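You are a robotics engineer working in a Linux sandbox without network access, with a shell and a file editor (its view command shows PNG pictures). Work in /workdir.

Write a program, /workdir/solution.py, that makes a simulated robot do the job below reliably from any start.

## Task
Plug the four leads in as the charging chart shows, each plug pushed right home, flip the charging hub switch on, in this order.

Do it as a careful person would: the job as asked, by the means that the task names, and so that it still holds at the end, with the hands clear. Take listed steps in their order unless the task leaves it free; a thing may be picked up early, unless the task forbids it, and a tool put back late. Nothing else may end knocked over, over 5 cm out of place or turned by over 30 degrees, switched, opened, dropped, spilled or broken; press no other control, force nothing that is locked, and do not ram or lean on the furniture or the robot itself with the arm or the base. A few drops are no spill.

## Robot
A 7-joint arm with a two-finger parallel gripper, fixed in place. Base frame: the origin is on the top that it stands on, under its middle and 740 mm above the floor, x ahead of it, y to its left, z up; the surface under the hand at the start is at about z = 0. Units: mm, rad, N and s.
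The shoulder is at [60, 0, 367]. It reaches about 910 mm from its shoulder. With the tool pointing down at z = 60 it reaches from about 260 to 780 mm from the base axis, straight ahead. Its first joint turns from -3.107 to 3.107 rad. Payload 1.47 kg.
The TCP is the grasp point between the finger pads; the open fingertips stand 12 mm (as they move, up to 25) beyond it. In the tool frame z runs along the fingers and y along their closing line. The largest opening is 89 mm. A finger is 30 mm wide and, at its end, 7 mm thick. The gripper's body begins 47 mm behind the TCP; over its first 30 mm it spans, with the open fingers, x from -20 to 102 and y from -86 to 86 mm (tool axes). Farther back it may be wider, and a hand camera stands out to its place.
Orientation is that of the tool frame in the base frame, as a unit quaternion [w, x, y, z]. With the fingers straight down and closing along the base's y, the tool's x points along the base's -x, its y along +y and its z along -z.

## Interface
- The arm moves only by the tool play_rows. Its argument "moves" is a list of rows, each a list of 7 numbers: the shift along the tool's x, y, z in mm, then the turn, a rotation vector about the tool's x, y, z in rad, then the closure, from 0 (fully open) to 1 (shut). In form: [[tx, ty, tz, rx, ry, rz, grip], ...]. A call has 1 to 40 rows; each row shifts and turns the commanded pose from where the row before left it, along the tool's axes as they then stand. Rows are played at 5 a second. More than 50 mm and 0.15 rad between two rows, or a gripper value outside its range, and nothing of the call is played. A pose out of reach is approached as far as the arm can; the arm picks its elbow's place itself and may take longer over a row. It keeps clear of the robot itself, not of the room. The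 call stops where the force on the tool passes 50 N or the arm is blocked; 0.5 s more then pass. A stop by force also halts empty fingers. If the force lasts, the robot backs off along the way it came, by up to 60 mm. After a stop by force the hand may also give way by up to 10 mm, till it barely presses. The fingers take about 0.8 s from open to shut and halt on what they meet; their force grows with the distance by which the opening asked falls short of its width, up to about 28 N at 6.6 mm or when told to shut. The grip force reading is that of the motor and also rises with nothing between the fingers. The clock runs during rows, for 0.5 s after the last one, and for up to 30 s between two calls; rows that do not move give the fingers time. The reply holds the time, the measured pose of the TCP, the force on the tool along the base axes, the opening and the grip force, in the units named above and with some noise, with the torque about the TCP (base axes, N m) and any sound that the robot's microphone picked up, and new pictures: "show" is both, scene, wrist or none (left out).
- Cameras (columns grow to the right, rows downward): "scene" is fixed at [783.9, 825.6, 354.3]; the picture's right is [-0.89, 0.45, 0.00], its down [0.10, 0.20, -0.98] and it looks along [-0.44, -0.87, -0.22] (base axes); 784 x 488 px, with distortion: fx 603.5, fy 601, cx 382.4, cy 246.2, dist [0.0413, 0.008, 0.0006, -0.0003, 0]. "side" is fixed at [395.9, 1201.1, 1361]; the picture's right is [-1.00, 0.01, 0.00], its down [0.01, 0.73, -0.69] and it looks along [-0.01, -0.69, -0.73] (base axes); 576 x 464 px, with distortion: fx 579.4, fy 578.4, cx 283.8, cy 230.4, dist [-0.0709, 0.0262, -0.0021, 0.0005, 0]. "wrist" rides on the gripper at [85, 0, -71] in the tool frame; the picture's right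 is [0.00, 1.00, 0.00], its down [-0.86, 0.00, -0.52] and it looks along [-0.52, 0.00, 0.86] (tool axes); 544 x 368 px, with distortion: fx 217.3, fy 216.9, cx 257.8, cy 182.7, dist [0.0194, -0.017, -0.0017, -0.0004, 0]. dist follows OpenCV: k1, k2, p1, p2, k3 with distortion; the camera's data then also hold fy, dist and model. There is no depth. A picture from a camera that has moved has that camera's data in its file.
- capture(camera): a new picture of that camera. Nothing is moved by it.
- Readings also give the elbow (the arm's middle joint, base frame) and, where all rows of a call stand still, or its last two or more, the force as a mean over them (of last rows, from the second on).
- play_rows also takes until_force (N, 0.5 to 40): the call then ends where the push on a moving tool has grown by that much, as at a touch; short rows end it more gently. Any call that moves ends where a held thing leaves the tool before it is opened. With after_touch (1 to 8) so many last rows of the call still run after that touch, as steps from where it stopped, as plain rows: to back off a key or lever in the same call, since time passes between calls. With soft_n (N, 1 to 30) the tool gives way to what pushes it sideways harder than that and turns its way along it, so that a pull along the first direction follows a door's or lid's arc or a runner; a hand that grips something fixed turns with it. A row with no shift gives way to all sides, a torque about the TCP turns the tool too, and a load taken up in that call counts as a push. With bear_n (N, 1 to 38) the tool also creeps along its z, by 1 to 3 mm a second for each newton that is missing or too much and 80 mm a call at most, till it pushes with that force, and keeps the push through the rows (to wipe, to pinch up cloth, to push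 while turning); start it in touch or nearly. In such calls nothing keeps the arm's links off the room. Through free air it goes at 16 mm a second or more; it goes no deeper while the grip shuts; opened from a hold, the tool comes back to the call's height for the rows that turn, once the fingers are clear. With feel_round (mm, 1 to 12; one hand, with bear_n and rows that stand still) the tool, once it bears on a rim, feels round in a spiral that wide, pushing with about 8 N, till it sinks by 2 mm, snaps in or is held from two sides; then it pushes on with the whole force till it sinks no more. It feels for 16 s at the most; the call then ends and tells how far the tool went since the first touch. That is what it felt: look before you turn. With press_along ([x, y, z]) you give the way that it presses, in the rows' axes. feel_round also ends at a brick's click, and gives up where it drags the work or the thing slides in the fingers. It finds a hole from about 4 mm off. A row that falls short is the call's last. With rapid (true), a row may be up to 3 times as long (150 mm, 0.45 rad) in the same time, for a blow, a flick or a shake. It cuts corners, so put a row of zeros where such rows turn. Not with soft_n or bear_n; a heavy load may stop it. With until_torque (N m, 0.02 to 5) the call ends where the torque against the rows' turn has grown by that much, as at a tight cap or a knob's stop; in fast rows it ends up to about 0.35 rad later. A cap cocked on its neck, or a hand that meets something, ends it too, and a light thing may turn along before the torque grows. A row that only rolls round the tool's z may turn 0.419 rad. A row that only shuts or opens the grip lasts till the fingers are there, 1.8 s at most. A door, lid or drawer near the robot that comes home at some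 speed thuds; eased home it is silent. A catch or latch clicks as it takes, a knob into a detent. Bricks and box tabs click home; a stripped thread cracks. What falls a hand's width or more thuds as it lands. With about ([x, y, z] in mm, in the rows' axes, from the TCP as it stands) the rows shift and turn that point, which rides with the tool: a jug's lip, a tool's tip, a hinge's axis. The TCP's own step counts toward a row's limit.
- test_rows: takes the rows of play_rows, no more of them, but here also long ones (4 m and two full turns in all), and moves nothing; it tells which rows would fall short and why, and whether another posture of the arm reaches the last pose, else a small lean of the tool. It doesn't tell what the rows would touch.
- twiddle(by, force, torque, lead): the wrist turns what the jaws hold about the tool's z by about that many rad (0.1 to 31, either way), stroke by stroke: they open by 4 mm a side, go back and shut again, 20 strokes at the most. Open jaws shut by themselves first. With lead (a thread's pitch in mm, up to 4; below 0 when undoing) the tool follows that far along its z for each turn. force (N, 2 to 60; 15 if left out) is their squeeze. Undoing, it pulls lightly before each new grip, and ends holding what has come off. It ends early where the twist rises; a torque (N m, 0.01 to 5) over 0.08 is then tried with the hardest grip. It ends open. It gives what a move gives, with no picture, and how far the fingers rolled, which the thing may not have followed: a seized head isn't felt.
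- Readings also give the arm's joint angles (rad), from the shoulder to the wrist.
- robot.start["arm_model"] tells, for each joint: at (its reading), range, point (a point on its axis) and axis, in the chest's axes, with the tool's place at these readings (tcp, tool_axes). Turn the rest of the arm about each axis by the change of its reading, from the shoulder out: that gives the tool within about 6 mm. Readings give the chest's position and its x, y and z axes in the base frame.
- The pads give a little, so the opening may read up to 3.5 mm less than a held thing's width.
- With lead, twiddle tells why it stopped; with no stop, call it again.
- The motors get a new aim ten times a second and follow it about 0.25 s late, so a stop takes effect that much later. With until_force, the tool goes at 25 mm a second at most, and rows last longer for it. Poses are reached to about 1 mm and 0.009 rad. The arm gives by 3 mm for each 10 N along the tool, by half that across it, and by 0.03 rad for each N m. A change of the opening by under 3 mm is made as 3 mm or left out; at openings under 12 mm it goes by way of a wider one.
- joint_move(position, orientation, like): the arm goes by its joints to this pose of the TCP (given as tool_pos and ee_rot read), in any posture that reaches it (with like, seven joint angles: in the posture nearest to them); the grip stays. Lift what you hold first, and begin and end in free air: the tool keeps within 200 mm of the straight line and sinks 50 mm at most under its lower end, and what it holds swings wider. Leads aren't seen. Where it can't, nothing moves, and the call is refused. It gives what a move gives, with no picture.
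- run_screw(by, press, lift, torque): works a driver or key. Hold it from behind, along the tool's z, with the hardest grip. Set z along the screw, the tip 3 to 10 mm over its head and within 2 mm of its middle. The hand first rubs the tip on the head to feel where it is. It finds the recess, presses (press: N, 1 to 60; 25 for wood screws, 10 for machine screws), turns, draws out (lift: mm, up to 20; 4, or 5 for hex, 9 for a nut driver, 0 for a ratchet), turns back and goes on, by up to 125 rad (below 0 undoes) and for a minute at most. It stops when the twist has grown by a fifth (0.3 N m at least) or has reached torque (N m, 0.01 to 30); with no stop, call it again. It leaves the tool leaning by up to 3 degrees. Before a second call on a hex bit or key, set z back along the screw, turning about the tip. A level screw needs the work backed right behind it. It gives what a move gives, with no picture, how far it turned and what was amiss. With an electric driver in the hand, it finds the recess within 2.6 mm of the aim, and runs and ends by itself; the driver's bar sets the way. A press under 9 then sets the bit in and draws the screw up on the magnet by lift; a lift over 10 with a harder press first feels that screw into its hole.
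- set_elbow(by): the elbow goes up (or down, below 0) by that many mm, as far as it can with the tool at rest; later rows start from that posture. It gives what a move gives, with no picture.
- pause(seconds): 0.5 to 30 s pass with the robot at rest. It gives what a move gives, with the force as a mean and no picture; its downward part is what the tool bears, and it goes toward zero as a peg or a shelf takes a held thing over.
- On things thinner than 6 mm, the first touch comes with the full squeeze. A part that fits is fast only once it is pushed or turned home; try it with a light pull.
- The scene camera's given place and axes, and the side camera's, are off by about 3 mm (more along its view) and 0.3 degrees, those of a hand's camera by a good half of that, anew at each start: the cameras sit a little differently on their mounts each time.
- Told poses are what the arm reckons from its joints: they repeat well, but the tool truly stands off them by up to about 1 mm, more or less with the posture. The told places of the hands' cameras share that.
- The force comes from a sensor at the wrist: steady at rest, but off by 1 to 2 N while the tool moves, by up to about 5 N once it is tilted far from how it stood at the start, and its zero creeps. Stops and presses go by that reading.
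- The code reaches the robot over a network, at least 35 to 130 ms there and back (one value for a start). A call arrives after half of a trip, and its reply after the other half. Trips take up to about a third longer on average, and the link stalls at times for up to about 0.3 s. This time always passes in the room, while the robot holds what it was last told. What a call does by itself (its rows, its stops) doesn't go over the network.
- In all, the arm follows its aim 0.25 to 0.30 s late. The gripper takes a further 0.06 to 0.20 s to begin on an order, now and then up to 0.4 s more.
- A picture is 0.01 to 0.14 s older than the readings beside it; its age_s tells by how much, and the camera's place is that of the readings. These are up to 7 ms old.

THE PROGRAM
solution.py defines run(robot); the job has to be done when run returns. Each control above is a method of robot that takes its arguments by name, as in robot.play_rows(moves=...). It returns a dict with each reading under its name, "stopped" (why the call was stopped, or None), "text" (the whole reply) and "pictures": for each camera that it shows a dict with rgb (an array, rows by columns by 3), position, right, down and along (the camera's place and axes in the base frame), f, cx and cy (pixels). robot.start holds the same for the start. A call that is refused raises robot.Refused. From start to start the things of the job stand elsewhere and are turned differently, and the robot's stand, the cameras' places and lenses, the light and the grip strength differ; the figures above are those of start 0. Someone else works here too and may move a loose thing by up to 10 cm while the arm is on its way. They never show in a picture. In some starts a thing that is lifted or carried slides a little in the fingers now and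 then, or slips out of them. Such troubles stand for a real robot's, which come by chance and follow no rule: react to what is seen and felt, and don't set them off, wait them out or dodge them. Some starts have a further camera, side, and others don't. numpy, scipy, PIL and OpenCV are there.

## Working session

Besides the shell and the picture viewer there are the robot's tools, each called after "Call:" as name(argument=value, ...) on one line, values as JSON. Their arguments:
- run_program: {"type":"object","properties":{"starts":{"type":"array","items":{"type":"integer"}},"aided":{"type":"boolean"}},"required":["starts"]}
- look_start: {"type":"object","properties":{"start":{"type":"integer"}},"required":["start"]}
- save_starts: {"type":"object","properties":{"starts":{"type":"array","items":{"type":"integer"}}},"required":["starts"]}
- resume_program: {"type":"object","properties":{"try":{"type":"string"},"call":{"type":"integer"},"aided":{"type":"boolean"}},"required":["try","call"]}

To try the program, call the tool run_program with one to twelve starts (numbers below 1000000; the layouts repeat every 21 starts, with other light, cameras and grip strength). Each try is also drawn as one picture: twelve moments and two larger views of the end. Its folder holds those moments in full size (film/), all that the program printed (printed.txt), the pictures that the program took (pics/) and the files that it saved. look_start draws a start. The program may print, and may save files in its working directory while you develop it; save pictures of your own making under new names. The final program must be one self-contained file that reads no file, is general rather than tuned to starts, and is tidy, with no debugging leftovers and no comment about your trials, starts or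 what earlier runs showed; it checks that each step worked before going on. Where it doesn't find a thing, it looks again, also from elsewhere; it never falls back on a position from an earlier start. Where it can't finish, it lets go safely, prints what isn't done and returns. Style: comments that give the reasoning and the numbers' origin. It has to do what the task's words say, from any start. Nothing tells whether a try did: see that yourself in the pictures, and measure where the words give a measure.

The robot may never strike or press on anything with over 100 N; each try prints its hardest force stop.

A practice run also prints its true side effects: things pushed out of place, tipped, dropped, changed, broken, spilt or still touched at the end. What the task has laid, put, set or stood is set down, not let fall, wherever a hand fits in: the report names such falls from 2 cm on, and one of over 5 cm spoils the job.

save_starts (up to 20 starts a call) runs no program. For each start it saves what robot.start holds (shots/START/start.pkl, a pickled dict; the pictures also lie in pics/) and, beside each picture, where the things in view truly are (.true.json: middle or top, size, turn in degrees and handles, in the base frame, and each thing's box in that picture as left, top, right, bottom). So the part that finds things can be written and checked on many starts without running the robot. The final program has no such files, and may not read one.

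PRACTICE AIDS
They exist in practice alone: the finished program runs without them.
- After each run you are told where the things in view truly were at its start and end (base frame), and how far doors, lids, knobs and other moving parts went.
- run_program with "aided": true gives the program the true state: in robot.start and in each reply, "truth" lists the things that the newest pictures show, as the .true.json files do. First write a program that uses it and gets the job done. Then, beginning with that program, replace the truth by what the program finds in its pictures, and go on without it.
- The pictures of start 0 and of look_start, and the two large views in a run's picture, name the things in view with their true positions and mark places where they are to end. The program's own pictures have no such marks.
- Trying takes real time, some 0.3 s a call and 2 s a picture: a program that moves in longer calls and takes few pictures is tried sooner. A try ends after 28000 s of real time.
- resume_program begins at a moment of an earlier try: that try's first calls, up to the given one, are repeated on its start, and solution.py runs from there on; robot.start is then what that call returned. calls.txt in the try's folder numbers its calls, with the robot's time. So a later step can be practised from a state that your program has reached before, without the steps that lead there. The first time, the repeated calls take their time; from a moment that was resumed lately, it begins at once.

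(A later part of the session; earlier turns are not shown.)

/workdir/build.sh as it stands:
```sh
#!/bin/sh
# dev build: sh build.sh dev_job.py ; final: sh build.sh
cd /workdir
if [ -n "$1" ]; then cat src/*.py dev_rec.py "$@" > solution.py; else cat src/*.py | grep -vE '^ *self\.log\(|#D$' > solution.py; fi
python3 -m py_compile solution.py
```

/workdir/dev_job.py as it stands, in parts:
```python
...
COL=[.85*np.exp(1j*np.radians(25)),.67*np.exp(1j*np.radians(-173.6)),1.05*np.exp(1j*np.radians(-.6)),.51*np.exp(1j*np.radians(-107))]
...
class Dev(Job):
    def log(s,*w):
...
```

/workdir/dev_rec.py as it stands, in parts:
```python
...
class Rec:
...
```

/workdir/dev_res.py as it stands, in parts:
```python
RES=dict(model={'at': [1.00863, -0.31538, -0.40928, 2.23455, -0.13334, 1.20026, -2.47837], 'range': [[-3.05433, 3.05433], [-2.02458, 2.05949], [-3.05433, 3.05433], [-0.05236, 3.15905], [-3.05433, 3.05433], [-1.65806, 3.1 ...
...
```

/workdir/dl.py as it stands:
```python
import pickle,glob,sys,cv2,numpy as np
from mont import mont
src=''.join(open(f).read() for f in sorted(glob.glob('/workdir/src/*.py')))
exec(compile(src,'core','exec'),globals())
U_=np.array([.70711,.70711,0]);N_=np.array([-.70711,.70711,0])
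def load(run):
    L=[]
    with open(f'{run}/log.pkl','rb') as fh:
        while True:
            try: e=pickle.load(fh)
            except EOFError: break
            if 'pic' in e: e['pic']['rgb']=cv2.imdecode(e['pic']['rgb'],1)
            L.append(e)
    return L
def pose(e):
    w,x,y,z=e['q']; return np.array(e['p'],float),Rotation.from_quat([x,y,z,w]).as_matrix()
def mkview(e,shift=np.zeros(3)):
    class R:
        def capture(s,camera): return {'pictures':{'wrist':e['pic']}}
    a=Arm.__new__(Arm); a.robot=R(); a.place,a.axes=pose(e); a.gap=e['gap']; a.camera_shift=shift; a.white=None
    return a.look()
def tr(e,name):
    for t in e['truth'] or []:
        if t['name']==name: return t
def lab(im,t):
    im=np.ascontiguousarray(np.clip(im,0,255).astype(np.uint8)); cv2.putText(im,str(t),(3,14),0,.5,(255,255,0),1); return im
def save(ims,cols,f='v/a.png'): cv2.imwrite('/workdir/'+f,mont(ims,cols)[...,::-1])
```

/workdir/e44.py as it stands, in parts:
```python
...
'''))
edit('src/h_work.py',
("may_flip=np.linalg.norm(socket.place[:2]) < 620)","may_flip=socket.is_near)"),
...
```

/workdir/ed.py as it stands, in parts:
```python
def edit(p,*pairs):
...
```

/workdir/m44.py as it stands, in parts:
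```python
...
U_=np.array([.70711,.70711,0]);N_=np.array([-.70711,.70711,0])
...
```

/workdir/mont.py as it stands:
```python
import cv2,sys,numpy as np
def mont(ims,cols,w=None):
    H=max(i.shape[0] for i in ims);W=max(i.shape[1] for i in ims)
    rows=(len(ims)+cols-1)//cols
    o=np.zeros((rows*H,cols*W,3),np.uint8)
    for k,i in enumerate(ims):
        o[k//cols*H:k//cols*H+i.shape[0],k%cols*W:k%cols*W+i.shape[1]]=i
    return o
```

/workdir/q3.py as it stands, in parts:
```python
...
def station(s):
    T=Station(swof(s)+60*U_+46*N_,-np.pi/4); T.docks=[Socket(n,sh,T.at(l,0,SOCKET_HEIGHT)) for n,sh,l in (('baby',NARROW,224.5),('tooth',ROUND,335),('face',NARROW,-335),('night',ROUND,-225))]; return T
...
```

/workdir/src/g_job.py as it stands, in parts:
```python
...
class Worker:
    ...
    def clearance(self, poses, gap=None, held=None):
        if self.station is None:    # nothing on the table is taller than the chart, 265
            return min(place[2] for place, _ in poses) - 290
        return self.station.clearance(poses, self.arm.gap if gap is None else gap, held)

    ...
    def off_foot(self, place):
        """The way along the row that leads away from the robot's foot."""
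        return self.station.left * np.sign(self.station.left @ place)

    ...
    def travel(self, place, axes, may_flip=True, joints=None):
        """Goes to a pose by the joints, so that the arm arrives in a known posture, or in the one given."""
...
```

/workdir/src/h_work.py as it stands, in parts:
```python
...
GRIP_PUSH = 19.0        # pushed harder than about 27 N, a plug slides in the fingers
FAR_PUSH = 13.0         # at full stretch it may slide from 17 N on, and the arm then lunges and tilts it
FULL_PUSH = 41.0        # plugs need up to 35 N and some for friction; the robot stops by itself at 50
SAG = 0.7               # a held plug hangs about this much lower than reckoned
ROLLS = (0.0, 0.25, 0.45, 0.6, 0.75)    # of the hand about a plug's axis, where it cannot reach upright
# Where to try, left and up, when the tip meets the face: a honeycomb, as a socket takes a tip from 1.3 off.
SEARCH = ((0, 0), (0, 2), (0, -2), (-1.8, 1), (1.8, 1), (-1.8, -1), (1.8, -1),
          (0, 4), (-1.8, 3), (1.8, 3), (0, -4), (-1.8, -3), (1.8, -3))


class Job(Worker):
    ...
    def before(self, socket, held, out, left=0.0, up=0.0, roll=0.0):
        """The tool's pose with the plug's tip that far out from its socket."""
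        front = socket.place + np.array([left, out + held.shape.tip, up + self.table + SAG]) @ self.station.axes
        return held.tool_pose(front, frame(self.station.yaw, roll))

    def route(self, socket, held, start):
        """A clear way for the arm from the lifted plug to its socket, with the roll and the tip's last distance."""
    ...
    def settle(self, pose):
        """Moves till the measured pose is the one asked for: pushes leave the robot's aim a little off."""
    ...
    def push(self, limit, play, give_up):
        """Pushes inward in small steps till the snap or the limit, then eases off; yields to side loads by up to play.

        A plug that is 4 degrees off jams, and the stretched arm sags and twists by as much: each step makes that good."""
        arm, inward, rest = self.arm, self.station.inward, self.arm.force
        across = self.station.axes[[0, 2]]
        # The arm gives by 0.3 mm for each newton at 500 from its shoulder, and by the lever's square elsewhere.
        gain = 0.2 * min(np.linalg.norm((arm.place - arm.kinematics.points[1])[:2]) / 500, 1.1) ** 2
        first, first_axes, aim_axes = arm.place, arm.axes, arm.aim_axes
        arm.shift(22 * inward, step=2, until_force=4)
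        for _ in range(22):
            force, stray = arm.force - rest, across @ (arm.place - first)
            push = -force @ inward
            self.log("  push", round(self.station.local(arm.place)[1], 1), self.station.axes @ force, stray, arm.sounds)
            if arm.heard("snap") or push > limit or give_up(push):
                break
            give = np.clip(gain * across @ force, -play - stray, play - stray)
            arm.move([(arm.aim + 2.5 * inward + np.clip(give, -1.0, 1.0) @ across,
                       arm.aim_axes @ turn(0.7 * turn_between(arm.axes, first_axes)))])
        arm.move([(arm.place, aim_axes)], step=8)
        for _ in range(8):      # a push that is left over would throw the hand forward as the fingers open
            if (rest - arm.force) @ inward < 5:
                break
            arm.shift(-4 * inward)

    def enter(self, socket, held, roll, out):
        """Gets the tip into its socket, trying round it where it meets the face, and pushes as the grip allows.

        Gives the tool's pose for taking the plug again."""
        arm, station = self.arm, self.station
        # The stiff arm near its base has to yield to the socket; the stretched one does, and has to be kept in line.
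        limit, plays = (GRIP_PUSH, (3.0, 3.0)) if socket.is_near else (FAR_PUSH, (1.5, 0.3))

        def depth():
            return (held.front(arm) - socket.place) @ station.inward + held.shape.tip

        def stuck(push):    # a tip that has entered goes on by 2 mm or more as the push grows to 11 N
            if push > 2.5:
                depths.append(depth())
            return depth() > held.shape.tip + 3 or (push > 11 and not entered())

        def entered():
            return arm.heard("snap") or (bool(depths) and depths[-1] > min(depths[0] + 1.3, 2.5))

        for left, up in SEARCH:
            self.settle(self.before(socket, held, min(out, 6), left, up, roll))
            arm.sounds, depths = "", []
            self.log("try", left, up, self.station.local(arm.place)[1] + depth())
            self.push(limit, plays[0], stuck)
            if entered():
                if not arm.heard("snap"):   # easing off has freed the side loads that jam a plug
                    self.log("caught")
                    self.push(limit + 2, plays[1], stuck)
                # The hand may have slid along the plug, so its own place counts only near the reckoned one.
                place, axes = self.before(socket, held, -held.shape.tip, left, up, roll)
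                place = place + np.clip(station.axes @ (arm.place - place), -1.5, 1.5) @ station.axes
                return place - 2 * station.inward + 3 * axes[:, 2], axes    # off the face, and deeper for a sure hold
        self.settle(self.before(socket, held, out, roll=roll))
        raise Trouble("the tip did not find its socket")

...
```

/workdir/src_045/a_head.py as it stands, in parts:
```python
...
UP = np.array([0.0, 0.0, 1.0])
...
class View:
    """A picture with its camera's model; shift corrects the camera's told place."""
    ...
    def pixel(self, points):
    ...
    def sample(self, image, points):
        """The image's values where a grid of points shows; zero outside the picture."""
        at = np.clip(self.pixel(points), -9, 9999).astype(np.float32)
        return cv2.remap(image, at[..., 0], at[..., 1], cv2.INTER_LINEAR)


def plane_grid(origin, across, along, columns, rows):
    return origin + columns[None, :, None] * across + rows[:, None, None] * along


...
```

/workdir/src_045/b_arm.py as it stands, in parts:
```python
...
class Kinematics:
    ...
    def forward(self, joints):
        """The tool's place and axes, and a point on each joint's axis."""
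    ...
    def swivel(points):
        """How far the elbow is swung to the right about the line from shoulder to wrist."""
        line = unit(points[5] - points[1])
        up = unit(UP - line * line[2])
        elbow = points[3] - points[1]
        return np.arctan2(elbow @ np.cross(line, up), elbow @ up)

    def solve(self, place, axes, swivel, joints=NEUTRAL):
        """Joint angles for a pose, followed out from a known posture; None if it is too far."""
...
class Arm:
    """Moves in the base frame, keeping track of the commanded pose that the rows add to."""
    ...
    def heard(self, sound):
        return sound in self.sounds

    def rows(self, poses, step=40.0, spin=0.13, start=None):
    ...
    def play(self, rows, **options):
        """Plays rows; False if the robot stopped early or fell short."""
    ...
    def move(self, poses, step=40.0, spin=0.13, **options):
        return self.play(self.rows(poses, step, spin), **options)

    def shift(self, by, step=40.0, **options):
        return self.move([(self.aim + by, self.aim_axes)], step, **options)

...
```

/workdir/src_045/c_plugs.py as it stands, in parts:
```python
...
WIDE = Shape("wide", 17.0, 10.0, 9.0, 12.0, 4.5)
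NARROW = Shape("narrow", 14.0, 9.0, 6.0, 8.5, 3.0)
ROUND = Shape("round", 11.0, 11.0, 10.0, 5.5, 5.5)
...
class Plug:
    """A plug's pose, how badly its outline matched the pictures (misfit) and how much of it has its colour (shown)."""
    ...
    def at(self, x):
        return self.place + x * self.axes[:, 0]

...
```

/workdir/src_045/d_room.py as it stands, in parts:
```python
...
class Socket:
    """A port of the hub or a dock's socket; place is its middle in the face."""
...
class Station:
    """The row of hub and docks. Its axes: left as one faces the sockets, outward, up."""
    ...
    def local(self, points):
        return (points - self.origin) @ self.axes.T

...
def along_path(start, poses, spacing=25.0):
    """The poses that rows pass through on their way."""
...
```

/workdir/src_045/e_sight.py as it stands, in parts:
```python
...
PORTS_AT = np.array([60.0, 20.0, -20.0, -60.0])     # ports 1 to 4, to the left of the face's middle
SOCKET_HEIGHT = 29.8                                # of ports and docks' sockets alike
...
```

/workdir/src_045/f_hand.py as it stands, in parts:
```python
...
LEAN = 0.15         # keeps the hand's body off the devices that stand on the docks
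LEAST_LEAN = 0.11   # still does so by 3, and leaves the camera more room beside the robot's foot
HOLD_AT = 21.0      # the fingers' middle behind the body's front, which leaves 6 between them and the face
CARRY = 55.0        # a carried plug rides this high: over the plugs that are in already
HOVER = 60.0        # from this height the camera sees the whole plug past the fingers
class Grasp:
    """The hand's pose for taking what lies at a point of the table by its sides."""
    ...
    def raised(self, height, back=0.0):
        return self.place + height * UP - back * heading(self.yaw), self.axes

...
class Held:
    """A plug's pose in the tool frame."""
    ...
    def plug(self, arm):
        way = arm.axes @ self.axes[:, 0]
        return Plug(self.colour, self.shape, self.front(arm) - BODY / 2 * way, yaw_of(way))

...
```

```bash
cd /workdir; python3 - <<'EOF'
from ed import edit
edit('src/h_work.py',
("""# Where to try, left and up, when the tip meets the face: a honeycomb, as a socket takes a tip from 1.3 off.
SEARCH = ((0, 0), (0, 2), (0, -2), (-1.8, 1), (1.8, 1), (-1.8, -1), (1.8, -1),
          (0, 4), (-1.8, 3), (1.8, 3), (0, -4), (-1.8, -3), (1.8, -3))
""",""),
("""SAG = 0.7               # a held plug hangs about this much lower than reckoned
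""","""SAG = 0.7               # a held plug hangs about this much lower than reckoned
DRIFT = 0.6             # as it pushes, the stretched arm drifts this far down and toward the row's end
"""),
("""        arm.move([(arm.place, aim_axes)], step=8)
        for _ in range(8):      # a push that is left over would throw the hand forward as the fingers open
            if (rest - arm.force) @ inward < 5:
                break
            arm.shift(-4 * inward)

""","""        arm.move([(arm.place, aim_axes)], step=8)
        self.ease_off(rest)

    def ease_off(self, rest):
        \"\"\"Backs off till the force is near its rest: a push that is left over throws the hand forward when it lets go.\"\"\"
        for _ in range(8):
            if (rest - self.arm.force) @ self.station.inward < 5:
                break
            self.arm.shift(-4 * self.station.inward)

    def feel_for_socket(self):
        \"\"\"Has the robot rub the tip round on the face, in a spiral that finds a socket from 3 off; True if it sank in.\"\"\"
        arm, rest = self.arm, self.arm.force
        arm.play(arm.rows([(arm.aim, arm.aim_axes)] * 2), bear_n=9, feel_round=4,
                 press_along=[*map(float, arm.axes.T @ self.station.inward)])
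        sank = "it sank" in (arm.stopped or "")
        self.log("feel", sank, self.station.axes @ (arm.force - rest), arm.sounds, (arm.stopped or "")[17:90])
        self.ease_off(rest)
        arm.aim, arm.aim_axes = arm.place, arm.axes     # the robot has moved its own aim
        return sank

"""),
("""        \"\"\"Gets the tip into its socket, trying round it where it meets the face, and pushes as the grip allows.
""","""        \"\"\"Gets the tip into its socket, feeling for it where it meets the face, and pushes as the grip allows.
"""),
("""        limit, plays = (GRIP_PUSH, (3.0, 3.0)) if socket.is_near else (FAR_PUSH, (1.5, 0.3))
""","""        limit, plays, drift = (GRIP_PUSH, (3.0, 3.0), 0.0) if socket.is_near else (FAR_PUSH, (1.5, 0.3), DRIFT)
"""),
("""        for left, up in SEARCH:
            self.settle(self.before(socket, held, min(out, 6), left, up, roll))
            arm.sounds, depths = "", []
            self.log("try", left, up, self.station.local(arm.place)[1] + depth())
            self.push(limit, plays[0], stuck)
            if entered():
                if not arm.heard("snap"):   # easing off has freed the side loads that jam a plug
                    self.log("caught")
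                    self.push(limit + 2, plays[1], stuck)
                # The hand may have slid along the plug, so its own place counts only near the reckoned one.
                place, axes = self.before(socket, held, -held.shape.tip, left, up, roll)
                place = place + np.clip(station.axes @ (arm.place - place), -1.5, 1.5) @ station.axes
                return place - 2 * station.inward + 3 * axes[:, 2], axes    # off the face, and deeper for a sure hold
""","""        for higher in (0, 2.5, -2.5):       # the socket's height is the least sure of its measures
            left, up = -drift * np.sign(station.left @ socket.place), drift + higher
            self.settle(self.before(socket, held, min(out, 6), left, up, roll))
            arm.sounds, depths = "", []
            self.log("try", left, up, self.station.local(arm.place)[1] + depth())
            self.push(limit, plays[0], stuck)
            if not entered():
                sank = self.feel_for_socket()
                depths.append(depth())
                self.log("felt", np.array(depths), station.axes @ (arm.place - self.before(socket, held, 0, roll=roll)[0]))
                if not sank and not entered():
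                    continue
                left, _, up = station.axes @ (arm.place - self.before(socket, held, 0, roll=roll)[0])
            if not arm.heard("snap"):       # easing off has freed the side loads that jam a plug
                self.log("caught")
                self.push(limit + 2, plays[1], lambda push: depth() > held.shape.tip + 3)
            # The hand may have slid along the plug, so its own place counts only near the reckoned one.
            place, axes = self.before(socket, held, -held.shape.tip, left, up, roll)
            place = place + np.clip(station.axes @ (arm.place - place), -1.5, 1.5) @ station.axes
            return place - 2 * station.inward + 3 * axes[:, 2], axes        # off the face, and deeper for a sure hold
"""))
EOF
python3 - <<'EOF'
import re
s=open('/workdir/dev_res.py').read()
res=s.split('\n')[1] if s.startswith('\n') else s.split('\n')[0]
res=[l for l in s.split('\n') if l.startswith('RES=')][0]
open('/workdir/x18.py','w').write(res+'''
def resumed(robot):
    r=Rec(robot); st=dict(robot.start); st.setdefault('arm_model',RES['model']); st.setdefault('chest position',RES['chest']); r.start=st
    j=Dev.__new__(Dev); j.arm=Arm(r); a=j.arm; j.white=np.array(RES['white'],np.float32); j.colours=COL; j.touches=[0.0]
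    a.opening=a.gap
    T=j.station=Station(np.array([487,65.,0])+60*U_+46*N_,-np.pi/4)
    T.ports=[Socket(f'port{k+1}',WIDE,T.at(l,0,SOCKET_HEIGHT)) for k,l in enumerate(PORTS_AT)]
    T.docks=[Socket(n,sh,T.at(l,o,SOCKET_HEIGHT)) for n,sh,l,o in (('baby',NARROW,224.5,0),('tooth',ROUND,335,0),('face',NARROW,-336.9,1),('night',ROUND,-225,0))]
    for k,s in enumerate(T.sockets): s.colour=k%4
    return j
def run(robot):
  try:
    j=resumed(robot); a=j.arm; T=j.station; r=a.robot
    j.log('at',T.local(a.place),a.place,a.joints,T.axes@a.axes[:,2],T.axes@a.axes[:,0],a.gap,a.force)
    if robot.start['time_s']>500:
        for c in('scene','side','wrist'):
            try: cv2.imwrite(f'm_{c}.png',np.asarray(robot.capture(camera=c)['pictures'][c]['rgb'])[...,::-1])
            except Exception as e: pass
        j.log('clear',j.clearance([(a.place,a.axes)]))
        near=max(0.0,340-np.linalg.norm(a.aim[:2])); by=80*UP+1.2*near*j.off_foot(a.aim)
        j.log('by',by,j.clearance(along_path((a.aim,a.aim_axes),[(a.aim+by,a.aim_axes)])))
        a.shift(by,step=3,until_force=5); j.log('after',T.local(a.place),a.force,str(r.last['wrist_torque']),str(a.stopped)[:60])
        for c in('scene','side','wrist'):
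            try: cv2.imwrite(f'n_{c}.png',np.asarray(robot.capture(camera=c)['pictures'][c]['rgb'])[...,::-1])
            except Exception as e: pass
        return
    so=T.docks[2]; plug=Plug(2,NARROW,T.at(6,144,4.5),np.radians(69))
    for lean in (LEAN,LEAST_LEAN):
        g=Grasp(plug.at(-HOLD_AT),plug.yaw,14,5,0,lean); h=Held(plug,g.place,g.axes)
        R=a.reaches
        def reaches(p):
            ok=R(p); j.log('  test',len(p),ok,' '.join(a.why.split('\\n'))[:330]); return ok
        a.reaches=reaches
        try: j.route(so,h,g.raised(CARRY-5))
        except Trouble: j.log('no route',lean)
        a.reaches=R
  except Exception:
    import traceback; print(traceback.format_exc()[-900:])
''')
EOF
sh build.sh dev_job.py x18.py
```

```text
(no output)
```

Call:
resume_program(try="046_start188", call=184, aided=true)

```text
start 188: the program ran to its end; ended at 225 s after 24 calls; force stops 0; side effects: none; picture: runs/048_start188/film.png
truly, at the start (base frame, mm): teal lead middle [550.0, 387.0, 2.0]; teal wide plug middle [506.0, 265.0, 5.0], turned 170.0 degrees; teal round plug middle [549.0, 257.0, 6.0], turned 170.0 degrees; orange lead middle [191.0, 167.0, 3.0]; orange wide plug middle [261.0, 276.0, 5.0], turned -42.0 degrees; orange narrow plug middle [292.0, 246.0, 5.0], turned -46.0 degrees; purple lead middle [420.0, 406.0, 2.0]; purple wide plug middle [322.0, 321.0, 5.0], turned 141.0 degrees; purple round plug middle [356.0, 293.0, 6.0], turned 141.0 degrees; red lead middle [255.0, 136.0, 3.0]; red wide plug middle [380.0, 178.0, 5.0], turned -75.0 degrees; red narrow plug middle [382.0, 134.0, 5.0], turned -82.0 degrees; charging hub switch middle [487.0, 65.0, 56.0], turned to -0.0 degrees (shut 0.0, open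 20.0); charging chart middle [660.0, -23.0, 133.0], turned -135.0 degrees
truly, at the end (base frame, mm): teal lead middle [543.0, 344.0, 14.0]; teal wide plug middle [500.0, 165.0, 30.0], turned -135.0 degrees; teal round plug middle [722.0, 388.0, 30.0], turned -135.0 degrees; orange lead middle [217.0, 158.0, 3.0]; orange wide plug middle [261.0, 276.0, 5.0], turned -42.0 degrees; orange narrow plug middle [309.0, 255.0, 5.0], turned -27.0 degrees; purple lead middle [420.0, 406.0, 2.0]; purple wide plug middle [322.0, 321.0, 5.0], turned 141.0 degrees; purple round plug middle [356.0, 293.0, 6.0], turned 141.0 degrees; red lead middle [342.0, 167.0, 10.0]; red wide plug middle [470.0, 137.0, 30.0], turned -132.0 degrees; red narrow plug middle [399.0, 245.0, 6.0], turned -21.0 degrees; charging hub switch middle [487.0, 65.0, 56.0], turned to -0.0 degrees (shut 0.0, open 20.0); charging chart middle [660.0, -23.0, 133.0], turned -135.0 degrees
truly, parts that move: charging hub switch turns from 0 (shut) to 20 (open) degrees: -0 at the start, -0 to -0 on the way, -0 at the end
```

Call:
resume_program(try="046_start188", call=492, aided=true)

```text
start 188: the program ran to its end; ended at 571 s after 7 calls; force stops 0; side effects: purple lead is still touched; picture: runs/049_start188/film.png
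truly, at the start (base frame, mm): teal lead middle [550.0, 387.0, 2.0]; teal wide plug middle [506.0, 265.0, 5.0], turned 170.0 degrees; teal round plug middle [549.0, 257.0, 6.0], turned 170.0 degrees; orange lead middle [191.0, 167.0, 3.0]; orange wide plug middle [261.0, 276.0, 5.0], turned -42.0 degrees; orange narrow plug middle [292.0, 246.0, 5.0], turned -46.0 degrees; purple lead middle [420.0, 406.0, 2.0]; purple wide plug middle [322.0, 321.0, 5.0], turned 141.0 degrees; purple round plug middle [356.0, 293.0, 6.0], turned 141.0 degrees; red lead middle [255.0, 136.0, 3.0]; red wide plug middle [380.0, 178.0, 5.0], turned -75.0 degrees; red narrow plug middle [382.0, 134.0, 5.0], turned -82.0 degrees; charging hub switch middle [487.0, 65.0, 56.0], turned to -0.0 degrees (shut 0.0, open 20.0); charging chart middle [660.0, -23.0, 133.0], turned -135.0 degrees
truly, at the end (base frame, mm): teal lead middle [544.0, 344.0, 14.0]; teal wide plug middle [500.0, 165.0, 30.0], turned -135.0 degrees; teal round plug middle [722.0, 388.0, 30.0], turned -135.0 degrees; orange lead middle [262.0, 153.0, 2.0]; orange wide plug middle [263.0, 277.0, 5.0], turned -25.0 degrees; orange narrow plug middle [316.0, 276.0, 5.0], turned -12.0 degrees; purple lead middle [379.0, 131.0, 38.0]; purple wide plug middle [441.0, 108.0, 31.0], turned -130.0 degrees; purple round plug middle [333.0, 250.0, 6.0], turned 8.0 degrees; red lead middle [361.0, 202.0, 27.0]; red wide plug middle [470.0, 136.0, 30.0], turned -131.0 degrees; red narrow plug middle [354.0, 118.0, 11.0], turned -138.0 degrees; charging hub switch middle [487.0, 65.0, 56.0], turned to -0.0 degrees (shut 0.0, open 20.0); charging chart middle [660.0, -23.0, 133.0], turned -135.0 degrees
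truly, parts that move: charging hub switch turns from 0 (shut) to 20 (open) degrees: -0 at the start, -0 to -0 on the way, -0 at the end
```

```bash
cd /workdir; ls -d runs/04[89]*; cat runs/048*/dev.txt | cut -c13-400 | awk '!s[substr($0,1,120)]++' | head -20; cat runs/049*/dev.txt; ls runs/049*
```

```text
runs/048_start188
runs/049_start188
at [-1.9 139.5 88.5] [396.9 237.2 88.5] [-0.17 0.83 1.02 2.11 2.04 -0.69 0.35] [0.14 0.06 -0.99] [-0.91 -0.4 -0.15] 23.1 [-0.1 -0.3 0.3]
  test 7 False would fall short: row 4, 5, 6 (row 4: the arm would meet the robot's body; short by 38.0 mm and 0.209 rad; another posture of the arm reaches the last pose)
  test 7 False would fall short: row 5, 6 (row 5: the arm would meet the robot's body; short by 8.0 mm and 0.0 rad; another posture of the arm reaches the last pose)
  test 7 False would fall short: row 4, 5, 6 (row 4: the arm would meet the robot's body; short by 30.0 mm and 0.175 rad; another posture of the arm reaches the last pose)
  test 7 False would fall short: row 5, 6 (row 5: the arm would meet the robot's body; short by 6.0 mm and 0.0 rad; another posture of the arm reaches the last pose)
  test 7 False would fall short: row 4, 5, 6 (row 4: the arm would meet the robot's body; short by 21.0 mm and 0.122 rad; another posture of the arm reaches the last pose)
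  test 7 False would fall short: row 6 (row 6: the arm would meet the robot's body; short by 24.0 mm and 0.0 rad; another posture of the arm reaches the last pose)
  test 7 False would fall short: row 7, 8, 9, 10, 11 (row 7: the arm would meet the robot's body; short by 15.0 mm and 0.192 rad; another posture of the arm reaches the last pose)
  test 7 False would fall short: row 8, 9, 10, 11 (row 8: joint 7 at its end (1 is at the shoulder); short by 53.0 mm and 0.646 rad; another posture of the arm reaches the last pose)
  test 7 False would fall short: row 8, 9, 10, 11 (row 8: joint 7 at its end (1 is at the shoulder); short by 54.0 mm and 0.681 rad; another posture of the arm reaches the last pose)
  test 7 False would fall short: row 7, 8, 9, 10, 11 (row 7: the arm would meet the robot's body; short by 16.0 mm and 0.192 rad; another posture of the arm reaches the last pose)
  test 7 False would fall short: row 8, 9, 10, 11 (row 8: joint 7 at its end (1 is at the shoulder); short by 56.0 mm and 0.681 rad; another posture of the arm reaches the last pose)
no route 0.15
  test 7 False would fall short: row 4, 5, 6 (row 4: the arm would meet the robot's body; short by 22.0 mm and 0.122 rad; another posture of the arm reaches the last pose)
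  test 7 False would fall short: row 5, 6 (row 5: the arm would meet the robot's body; short by 4.0 mm and 0.0 rad; another posture of the arm reaches the last pose)
  test 7 False would fall short: row 6 (row 6: the arm would meet the robot's body; short by 25.0 mm and 0.0 rad; another posture of the arm reaches the last pose)
  test 7 False would fall short: row 6 (row 6: the arm would meet the robot's body; short by 23.0 mm and 0.0 rad; another posture of the arm reaches the last pose)
  test 7 False would fall short: row 6 (row 6: the arm would meet the robot's body; short by 17.0 mm and 0.0 rad; another posture of the arm reaches the last pose)
  test 7 False would fall short: row 7, 8, 9, 10, 11 (row 7: the arm would meet the robot's body; short by 14.0 mm and 0.175 rad; another posture of the arm reaches the last pose)
  test 7 False would fall short: row 8, 9, 10, 11 (row 8: joint 7 at its end (1 is at the shoulder); short by 58.0 mm and 0.716 rad; another posture of the arm reaches the last pose)
   0  568.6 at [-143.7 56.8 93.2] [355.1 78.5 93.2] [-0.45 0.55 0.92 2.39 2.27 -0.56 0.23] [0.01 -0.0 -1.0] [-0.99 -0.16 -0.01] 11.6 [3.1 3.7 -2.4]
   0  568.6 clear 26.75
   0  568.6 by [0.0 0.0 80.0] 26.75
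   1  570.7 after [-140.0 58.3 106.1] [2.3 2.7 -2.2] [0.18, -0.15, 0.07] STOP 6: the force on the tool 
calls.txt
dev.txt
film
film.png
m_scene.png
m_side.png
m_wrist.png
n_scene.png
n_side.png
n_wrist.png
pics
printed.txt
solution.py
```

```bash
cd /workdir; python3 - <<'EOF'
import cv2
from mont import mont
d='runs/049_start188/'
a=cv2.imread(d+'m_scene.png'); b=cv2.imread(d+'n_scene.png')
c=lambda i: cv2.resize(i[150:400,250:600],None,fx=2,fy=2,interpolation=cv2.INTER_CUBIC)
cv2.imwrite('v/a.png',mont([c(a),c(b),cv2.imread(d+'m_wrist.png'),cv2.imread(d+'n_wrist.png')],2))
EOF
```

```text
(no output)
```

View /workdir/v/a.png

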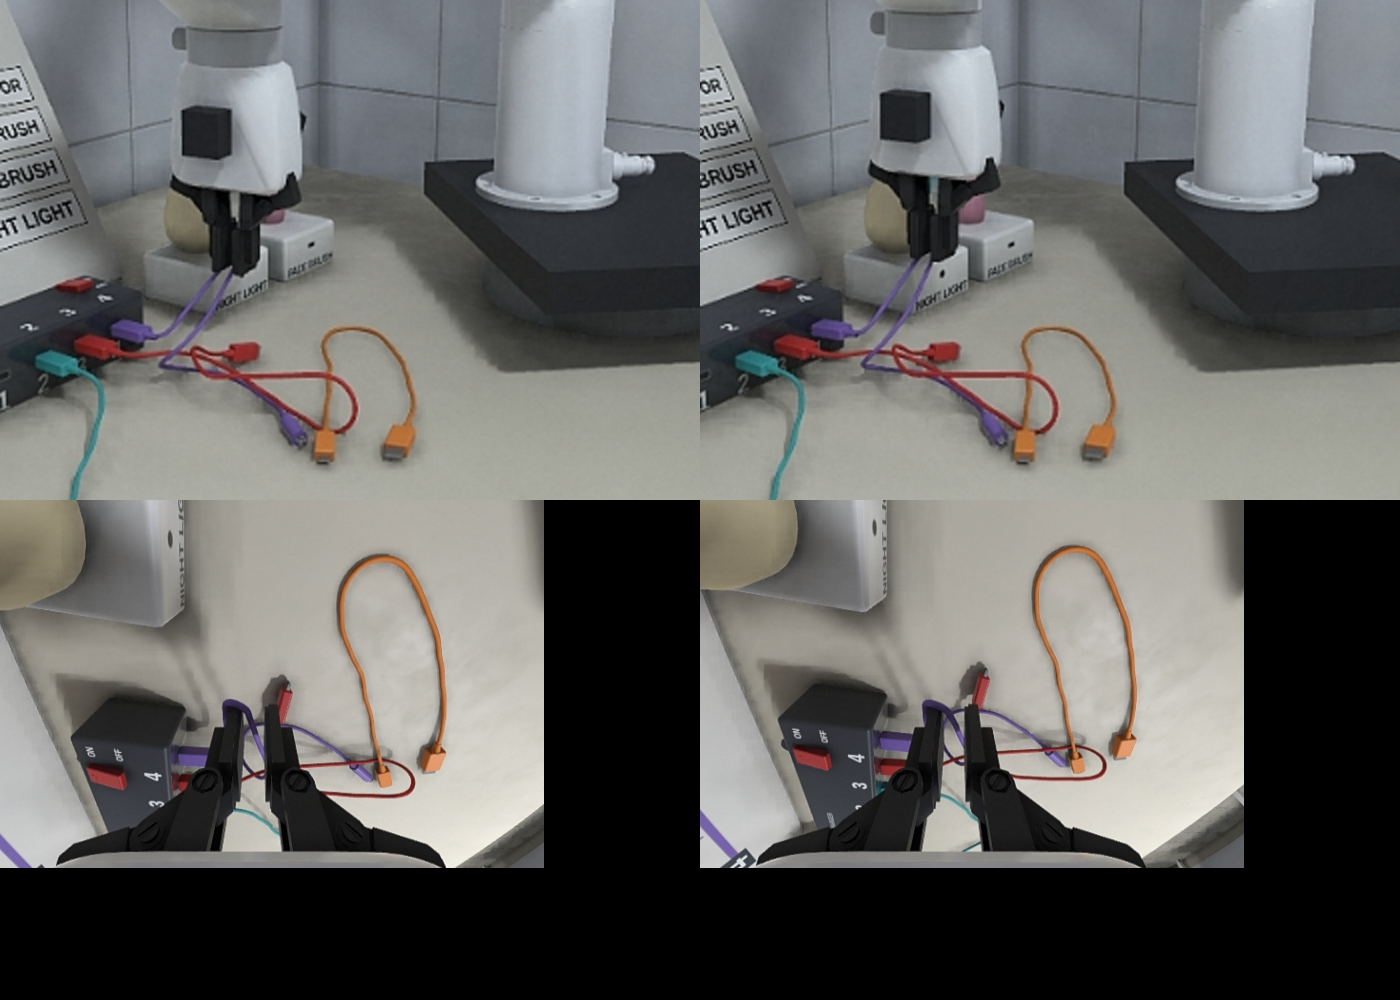

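```bash
cd /workdir; cat > st8.py <<'EOF'
import glob,sys
for f in sorted(sum([glob.glob(f'runs/{r}_*/dev.txt') for r in sys.argv[1:]],[])):
    L=[l.split() for l in open(f)]; cur=None
    for i,w in enumerate(L):
        if len(w)<3: continue
        if w[2]=='next': cur=w[3]
        if w[2]=='hover' and i+1<len(L) and L[i+1][2:4]==['lay','out']:
            ld=next((x for x in L[i:i+14] if x[2:4]==['lay','down']),[])
            n=int(f.split('start')[1].split('/')[0]); print(f[5:8],n,'L',n%21,cur,int(L[i+1][0])-int(w[0]),' '.join(w[5:11]),'->',' '.join(ld[4:]))
        if w[2]=='TROUBLE' and 'no way' in ' '.join(w): print(f,cur,'NO WAY after lift')
EOF
python3 st8.py 020 021 030 037 044 046
```

```text
runs/021_start41/dev.txt face NO WAY after lift
021 41 L 20 face 24 [ 51. 162.] yaw 70 mis -> [-217.0 -90.1 0.0] -2.8 0.0 103
021 41 L 20 face 12 [-65. 76.] yaw -23 mis 0.01 -> [67.1 67.2 0.0] 1.17 0.0 103
runs/021_start60/dev.txt face NO WAY after lift
021 62 L 20 face 24 [-15. 122.] yaw 63 mis 0.02 -> [49.5 49.5 0.0] 0.16 0.0 103
runs/021_start62/dev.txt face NO WAY after lift
030 83 L 20 face 24 [-17. 167.] yaw 88 mis 0.01 -> [31.8 -31.8 0.0] -0.5 0.0 103
030 83 L 20 face 24 [ 16. 133.] yaw 60 mis -> [64.7 26.8 0.0] 0.04 0.0 103
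046 188 L 20 face 24 [ 6. 144.] yaw 69 mis -> [-161.4 -67.7 0.0] 2.77 0.0 103
046 188 L 20 face 6 [-121. 74.] yaw 125 mis 0.02 -> [161.4 67.7 0.0] -1.45 0.0 193
046 188 L 20 face 24 [ 34. 144.] yaw 90 mis -> [-0.8 175.0 0.0] 0.01 0.7 193
046 188 L 20 face 24 [-31. 295.] yaw 157 mis 0.02 -> [198.9 -197.0 0.0] -2.19 -0.7 193
046 188 L 20 face 20 [135. 96.] yaw 42 mis 0.01 -> [-235.0 -1.1 0.0] -2.8 0.0 103
046 188 L 20 face 24 [-69. 239.] yaw -79 mis 0.01 -> [-43.5 -106.5 0.0] -0.62 0.7 193
```

```bash
cd /workdir; python3 - <<'EOF'
s=open('x18.py').read()
s=s[:s.index('def run(')]+'''
def run(robot):
  try:
    j=resumed(robot); a=j.arm; T=j.station; r=a.robot; K=a.kinematics; so=T.docks[2]
    j.log=lambda *w: Dev.log(j,*w) if w[0] not in('travel','route') else None
    def why(): return a.why[18:110].replace("the arm would meet the robot's","")
    for l,o,yaw in ((-69,239,-79),(-65,76,-23),(135,96,42),(-150,100,-70),(-200,90,-100),(-120,130,-45),(-200,80,-45)):
      for sw in (0.2,0.7,1.1,-0.5):
        plug=Plug(2,NARROW,T.at(l,o,4.5),np.radians(yaw)); g=Grasp(plug.at(-HOLD_AT),plug.yaw,14,5,0,LEAN)
        q=K.solve(*g.raised(HOVER+30),sw)
        if q is None: j.log(l,o,yaw,sw,'no ik'); continue
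        try: j.travel(*g.raised(HOVER+30),joints=q)
        except Trouble as t: j.log(l,o,yaw,sw,str(t)); continue
        res=[]
        for lean in (LEAN,LEAST_LEAN):
            g=Grasp(plug.at(-HOLD_AT),plug.yaw,14,5,0,lean); h=Held(plug,g.place,g.axes); ws=[]; R=a.reaches
            def reaches(p): ok=R(p); ws.append(why()); return ok
            a.reaches=reaches
            try: res.append(('out',j.route(so,h,g.raised(CARRY-5))[2],len(ws)))
            except Trouble: res.append(ws[min(5,len(ws)-1)] if ws else 'clear')
            a.reaches=R
        j.log(l,o,yaw,sw,round(K.swivel(K.forward(a.joints)[2]),2),a.joints,res)
  except Exception:
    import traceback; print(traceback.format_exc()[-900:])
'''
open('x19.py','w').write(s)
EOF
sh build.sh dev_job.py x19.py
```

```text
(no output)
```

Call:
resume_program(try="046_start188", call=184, aided=true)

```text
start 188: the program ran to its end; ended at 356 s after 575 calls; force stops 0; side effects: none; picture: runs/050_start188/film.png
truly, at the start (base frame, mm): teal lead middle [550.0, 387.0, 2.0]; teal wide plug middle [506.0, 265.0, 5.0], turned 170.0 degrees; teal round plug middle [549.0, 257.0, 6.0], turned 170.0 degrees; orange lead middle [191.0, 167.0, 3.0]; orange wide plug middle [261.0, 276.0, 5.0], turned -42.0 degrees; orange narrow plug middle [292.0, 246.0, 5.0], turned -46.0 degrees; purple lead middle [420.0, 406.0, 2.0]; purple wide plug middle [322.0, 321.0, 5.0], turned 141.0 degrees; purple round plug middle [356.0, 293.0, 6.0], turned 141.0 degrees; red lead middle [255.0, 136.0, 3.0]; red wide plug middle [380.0, 178.0, 5.0], turned -75.0 degrees; red narrow plug middle [382.0, 134.0, 5.0], turned -82.0 degrees; charging hub switch middle [487.0, 65.0, 56.0],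 turned to -0.0 degrees (shut 0.0, open 20.0); charging chart middle [660.0, -23.0, 133.0], turned -135.0 degrees
truly, at the end (base frame, mm): teal lead middle [543.0, 344.0, 14.0]; teal wide plug middle [500.0, 165.0, 30.0], turned -135.0 degrees; teal round plug middle [722.0, 388.0, 30.0], turned -135.0 degrees; orange lead middle [217.0, 158.0, 3.0]; orange wide plug middle [261.0, 276.0, 5.0], turned -42.0 degrees; orange narrow plug middle [309.0, 255.0, 5.0], turned -27.0 degrees; purple lead middle [420.0, 406.0, 2.0]; purple wide plug middle [322.0, 321.0, 5.0], turned 141.0 degrees; purple round plug middle [356.0, 293.0, 6.0], turned 141.0 degrees; red lead middle [342.0, 167.0, 10.0]; red wide plug middle [470.0, 137.0, 30.0], turned -132.0 degrees; red narrow plug middle [399.0, 245.0, 6.0], turned -21.0 degrees; charging hub switch middle [487.0, 65.0, 56.0], turned to -0.0 degrees (shut 0.0, open 20.0); charging chart middle [660.0, -23.0, 133.0], turned -135.0 degrees
truly, parts that move: charging hub switch turns from 0 (shut) to 20 (open) degrees: -0 at the start, -0 to -0 on the way, -0 at the end
```

```bash
cd /workdir; cat runs/050*/dev.txt | cut -c13-260
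```

```text
-69 239 -79 0.2 0.18 [-0.08 0.22 0.97 2.59 -0.55 0.6 -0.39] ['row 6 (row 6:  body; short by 23.0 mm and 0.0 rad; another pos', 'row 6 (row 6:  body; short by 14.0 mm and 0.0 rad; another pos']
-69 239 -79 0.7 0.66 [-0.49 0.68 1.37 2.52 -1.06 0.93 -0.04] ['row 5, 6 (row 5:  body; short by 7.0 mm and 0.0 rad; another p', 'row 6 (row 6:  body; short by 13.0 mm and 0.0 rad; another pos']
-69 239 -79 1.1 1.04 [-0.56 1.05 1.47 2.49 -1.3 1.25 0.08] ['row 5, 6 (row 5:  body; short by 8.0 mm and 0.0 rad; another p', 'row 6 (row 6:  body; short by 13.0 mm and 0.0 rad; another pos']
-69 239 -79 -0.5 1.04 [-0.56 1.05 1.47 2.49 -1.3 1.25 0.08] ['row 5, 6 (row 5:  body; short by 8.0 mm and 0.0 rad; another p', 'row 6 (row 6:  body; short by 13.0 mm and 0.0 rad; another pos']
-65 76 -23 0.2 0.19 [-0.7 0.22 1.06 2.66 -0.86 0.38 -1.6] ['row 5, 6 (row 5:  body; short by 4.0 mm and 0.0 rad; another p', 'row 6 (row 6:  body; short by 18.0 mm and 0.0 rad; another pos']
-65 76 -23 0.7 0.67 [-1.05 0.68 1.4 2.6 -1.32 0.79 -1.32] ['row 5, 6 (row 5:  body; short by 4.0 mm and 0.0 rad; another p', 'row 6 (row 6:  body; short by 17.0 mm and 0.0 rad; another pos']
-65 76 -23 1.1 1.09 [-1.11 1.09 1.49 2.59 -1.52 1.17 -1.26] ['row 6 (row 6:  body; short by 25.0 mm and 0.0 rad; another pos', 'row 6 (row 6:  body; short by 16.0 mm and 0.0 rad; another pos']
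-65 76 -23 -0.5 -0.47 [-1.2 -0.49 1.87 2.65 0.92 0.42 -2.88] ['row 5, 6, 7 (row 5:  body; short by 79.0 mm and 0.0 rad; anoth', 'row 4, 5, 6, 7 (row 4:  body; short by 44.0 mm and 0.07 rad; a']
135 96 42 0.2 0.21 [0.15 0.54 0.41 2.07 -0.4 0.45 -3.03] ['row 6 (row 6:  body; short by 25.0 mm and 0.0 rad; another pos', 'row 6 (row 6:  body; short by 17.0 mm and 0.0 rad; another pos']
135 96 42 0.7 0.68 [-0.37 0.85 1.0 2.0 -1.06 0.74 -2.62] ['row 6 (row 6:  body; short by 22.0 mm and 0.0 rad; another pos', ('out', 3, 5)]
135 96 42 1.1 1.04 [-0.52 1.14 1.26 1.97 -1.35 1.01 -2.52] ['row 6 (row 6:  body; short by 24.0 mm and 0.0 rad; another pos', 'row 6 (row 6:  body; short by 15.0 mm and 0.0 rad; another pos']
135 96 42 -0.5 0.19 [0.19 0.54 0.37 2.07 -0.36 0.44 -3.05] ['row 6 (row 6:  body; short by 25.0 mm and 0.0 rad; another pos', 'row 6 (row 6:  body; short by 15.0 mm and 0.0 rad; another pos']
-150 100 -70 0.2 0.22 [-1.49 0.23 1.85 2.84 -0.83 0.52 -0.8] ['row 5, 6 (row 5:  body; short by 6.0 mm and 0.0 rad; another p', ('out', 3, 6)]
-150 100 -70 0.7 0.69 [-1.3 0.69 1.61 2.79 -1.25 0.9 -0.52] ['row 5, 6 (row 5:  body; short by 4.0 mm and 0.0 rad; another p', 'row 6 (row 6:  body; short by 15.0 mm and 0.0 rad; another pos']
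-150 100 -70 1.1 1.06 [-1.27 1.06 1.59 2.77 -1.42 1.24 -0.44] ['row 6 (row 6:  body; short by 25.0 mm and 0.0 rad; another pos', 'row 6 (row 6:  body; short by 16.0 mm and 0.0 rad; another pos']
-150 100 -70 -0.5 0.2 [-1.53 0.21 1.89 2.85 -0.8 0.49 -0.82] ['row 6 (row 6:  body; short by 22.0 mm and 0.0 rad; another pos', ('out', 3, 6)]
-200 90 -100 0.2 0.25 [-1.88 0.29 2.11 2.93 -0.78 0.57 -0.44] ['row 5, 6 (row 5:  body; short by 4.0 mm and 0.0 rad; another p', 'row 6 (row 6:  body; short by 18.0 mm and 0.0 rad; another pos']
-200 90 -100 0.7 0.72 [-1.54 0.73 1.7 2.87 -1.19 0.96 -0.16] ['row 5, 6 (row 5:  body; short by 4.0 mm and 0.0 rad; another p', 'row 6, 7 (row 6: joint 1 at its end (1 is at the shoulder); short by 24.0 mm and 0.0 rad; an']
-200 90 -100 1.1 1.07 [-1.5 1.07 1.64 2.86 -1.38 1.26 -0.06] ['row 6, 7 (row 6: joint 1 at its end (1 is at the shoulder); short by 24.0 mm and 0.0 rad; an', 'row 6, 7 (row 6: joint 1 at its end (1 is at the shoulder); short by 24.0 mm and 0.0 rad;
-200 90 -100 -0.5 -0.22 [-0.43 -0.27 0.95 2.98 0.25 0.44 -1.14] ['row 6 (row 6:  body; short by 25.0 mm and 0.0 rad; another pos', 'row 6 (row 6:  body; short by 16.0 mm and 0.0 rad; another pos']
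-120 130 -45 0.2 0.23 [-1.25 0.24 1.72 2.82 -0.92 0.48 -1.03] ['row 6 (row 6:  body; short by 22.0 mm and 0.0 rad; another pos', 'row 6 (row 6:  body; short by 13.0 mm and 0.0 rad; another pos']
-120 130 -45 0.7 0.71 [-1.14 0.71 1.58 2.77 -1.31 0.89 -0.79] ['row 5, 6 (row 5:  body; short by 7.0 mm and 0.0 rad; another p', 'row 6 (row 6:  body; short by 17.0 mm and 0.0 rad; another pos']
-120 130 -45 1.1 1.06 [-1.14 1.06 1.58 2.76 -1.47 1.21 -0.74] ['row 5, 6 (row 5:  body; short by 8.0 mm and 0.0 rad; another p', 'row 6 (row 6:  body; short by 19.0 mm and 0.0 rad; another pos']
-120 130 -45 -0.5 0.15 [-1.38 0.15 1.87 2.84 -0.78 0.41 -1.13] ['row 6 (row 6:  body; short by 24.0 mm and 0.0 rad; another pos', 'row 6 (row 6:  body; short by 13.0 mm and 0.0 rad; another pos']
-200 80 -45 0.2 0.19 [-2.31 0.29 2.43 3.04 -0.95 0.38 -1.32] ['row 6, 7 (row 6: joint 1 at its end (1 is at the shoulder); short by 25.0 mm and 0.0 rad; an', 'row 5, 6, 7 (row 5:  body; short by 66.0 mm and 0.0 rad; anoth']
-200 80 -45 0.7 0.18 [-2.34 0.29 2.45 3.04 -0.96 0.37 -1.33] ['row 6, 7 (row 6: joint 1 at its end (1 is at the shoulder); short by 26.0 mm and 0.0 rad; an', 'row 6, 7 (row 6: joint 1 at its end (1 is at the shoulder); short by 25.0 mm and 0.0 rad;
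-200 80 -45 1.1 0.18 [-2.34 0.29 2.45 3.04 -0.93 0.38 -1.35] ['row 6, 7 (row 6: joint 1 at its end (1 is at the shoulder); short by 26.0 mm and 0.0 rad; an', 'row 5, 6, 7 (row 5:  body; short by 87.0 mm and 0.0 rad; anoth']
-200 80 -45 -0.5 0.12 [0.61 -0.26 -0.47 3.06 -0.85 0.32 -1.39] ['row 6 (row 6:  body; short by 26.0 mm and 0.0 rad; another pos', 'row 6 (row 6:  body; short by 17.0 mm and 0.0 rad; another pos']
```

```bash
cd /workdir; python3 - <<'EOF'
import json,glob
names=set()
for f in glob.glob('shots/*/pics/*.true.json'):
    d=json.load(open(f)); d=d if isinstance(d,list) else d.get('things',d)
    for t in d: names.add(t['name'])
print(names)
d=json.load(open('shots/20/pics/000_scene.true.json')); d=d if isinstance(d,list) else d.get('things',d)
for t in d:
    if 'face' in t['name'] or 'switch' in t['name']: print(t)
EOF
grep -n "route" runs/046_start167/dev.txt | head; ls runs/046_start167/film; grep -n "face" runs/046_start167/dev.txt | grep -E "finish|next" | cut -c1-60
```

```text
{'red lead', 'red wide plug', 'charging chart', 'orange wide plug', 'purple round plug', 'orange narrow plug', 'purple wide plug', 'teal lead', 'orange lead', 'brush head box', 'teal wide plug', 'purple lead', 'charging hub switch', 'teal round plug', 'red narrow plug'}
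{'name': 'charging hub switch', 'centre': [487.0, 65.0, 56.0], 'handles': [[481.0, 71.0, 60.0]], 'moves': 'turns', 'axis': [-0.71, -0.71, 0.0], 'pivot': [486.0, 65.0, 55.0], 'now': -0.0, 'shut_open': [0.0, 20.0], 'box': [277, 290, 296, 296]}
24:  30   31.5 route 55.07 0.0 10 [0.0 0.0 0.0]
30:  39   42.4 route 55.13 0.0 10 [0.0 0.0 0.0]
57:  70   71.1 route 9.25 0.25 10 [0.0 0.0 0.0]
63:  83   83.0 route 9.19 0.25 10 [0.0 0.0 0.0]
91: 113  118.2 route -60.53 0.0 10 [0.0 0.0 0.0]
97: 122  129.2 route -60.67 0.0 10 [0.0 0.0 0.0]
147: 200  210.4 route -114.64 -0.0 3 [0.0 0.0 0.0]
154: 217  230.3 route -114.8 -0.0 3 [0.0 0.0 0.0]
199: 274  303.3 route 84.07 0.0 10 [0.0 0.0 0.0]
205: 285  317.3 route 84.21 0.0 10 [0.0 0.0 0.0]
00_0s.png
01_27s.png
02_53s.png
03_83s.png
04_112s.png
05_142s.png
06_178s.png
07_225s.png
08_292s.png
09_388s.png
10_487s.png
11_587s.png
13:  19   23.0 next port2 {'port1': 119, 'baby': 149, 'port2
46:  55   61.2 next tooth {'port1': 119, 'baby': 150, 'tooth
80: 101  109.4 next port3 {'port1': 120, 'baby': 149, 'port3
121: 148  159.6 next face {'port1': 118, 'baby': 147, 'face'
136: 171  195.6 next face {'port1': 118, 'baby': 147, 'face'
183: 252  275.1 finish face True
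```

```bash
cd /workdir; cat > r2.py <<'EOF'
from dl import *
L=load('runs/046_start167'); T=Station(np.array([486.5,65,0])+60*U_+46*N_,-np.pi/4)
ims=[]
for i,e in enumerate(L):
    v=View(e['pic']); c=T.local(v.place); px=v.pixel(T.at(-335,-40,130))
    side=abs(c[0]+335)/np.linalg.norm(c-[-335,-40,130])
    if 20<px[0]<524 and 20<px[1]<350 and side>0.45 and ((T.at(-335,-40,130)-v.place)@v.axes[2])>0: ims.append((np.linalg.norm(c-[-335,-40,130]),i,c.round(),e['tag']))
print(sorted(ims,key=lambda t:t[0])[:8])
out=[]
for d,i,c,_ in sorted(ims,key=lambda t:t[0])[:6]:
    v=View(L[i]['pic']); g=plane_grid(T.at(-335,0,0),T.axes[1],UP,np.arange(-100,30,.33),np.arange(200,0,-.33))
    im=np.ascontiguousarray(np.clip(v.sample(v.rgb,g),0,255).astype(np.uint8))
    for o in(-40,-30,-20,0): cv2.line(im,(int((o+100)/.33),0),(int((o+100)/.33),999),(0,255,0),1)
    for z in(100,124,150): cv2.line(im,(0,int((200-z)/.33)),(999,int((200-z)/.33)),(255,255,0),1)
    out.append(lab(im,f'{i} {c}'))
save(out,3)
EOF
python3 r2.py
```

```text
[]Traceback (most recent call last):
  File "/workdir/r2.py", line 16, in <module>
    save(out,3)
    ~~~~^^^^^^^
  File "/workdir/dl.py", line 27, in save
    def save(ims,cols,f='v/a.png'): cv2.imwrite('/workdir/'+f,mont(ims,cols)[...,::-1])
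                                                              ~~~~^^^^^^^^^^
  File "/workdir/mont.py", line 3, in mont
    H=max(i.shape[0] for i in ims);W=max(i.shape[1] for i in ims)
ValueError: max() iterable argument is empty
```

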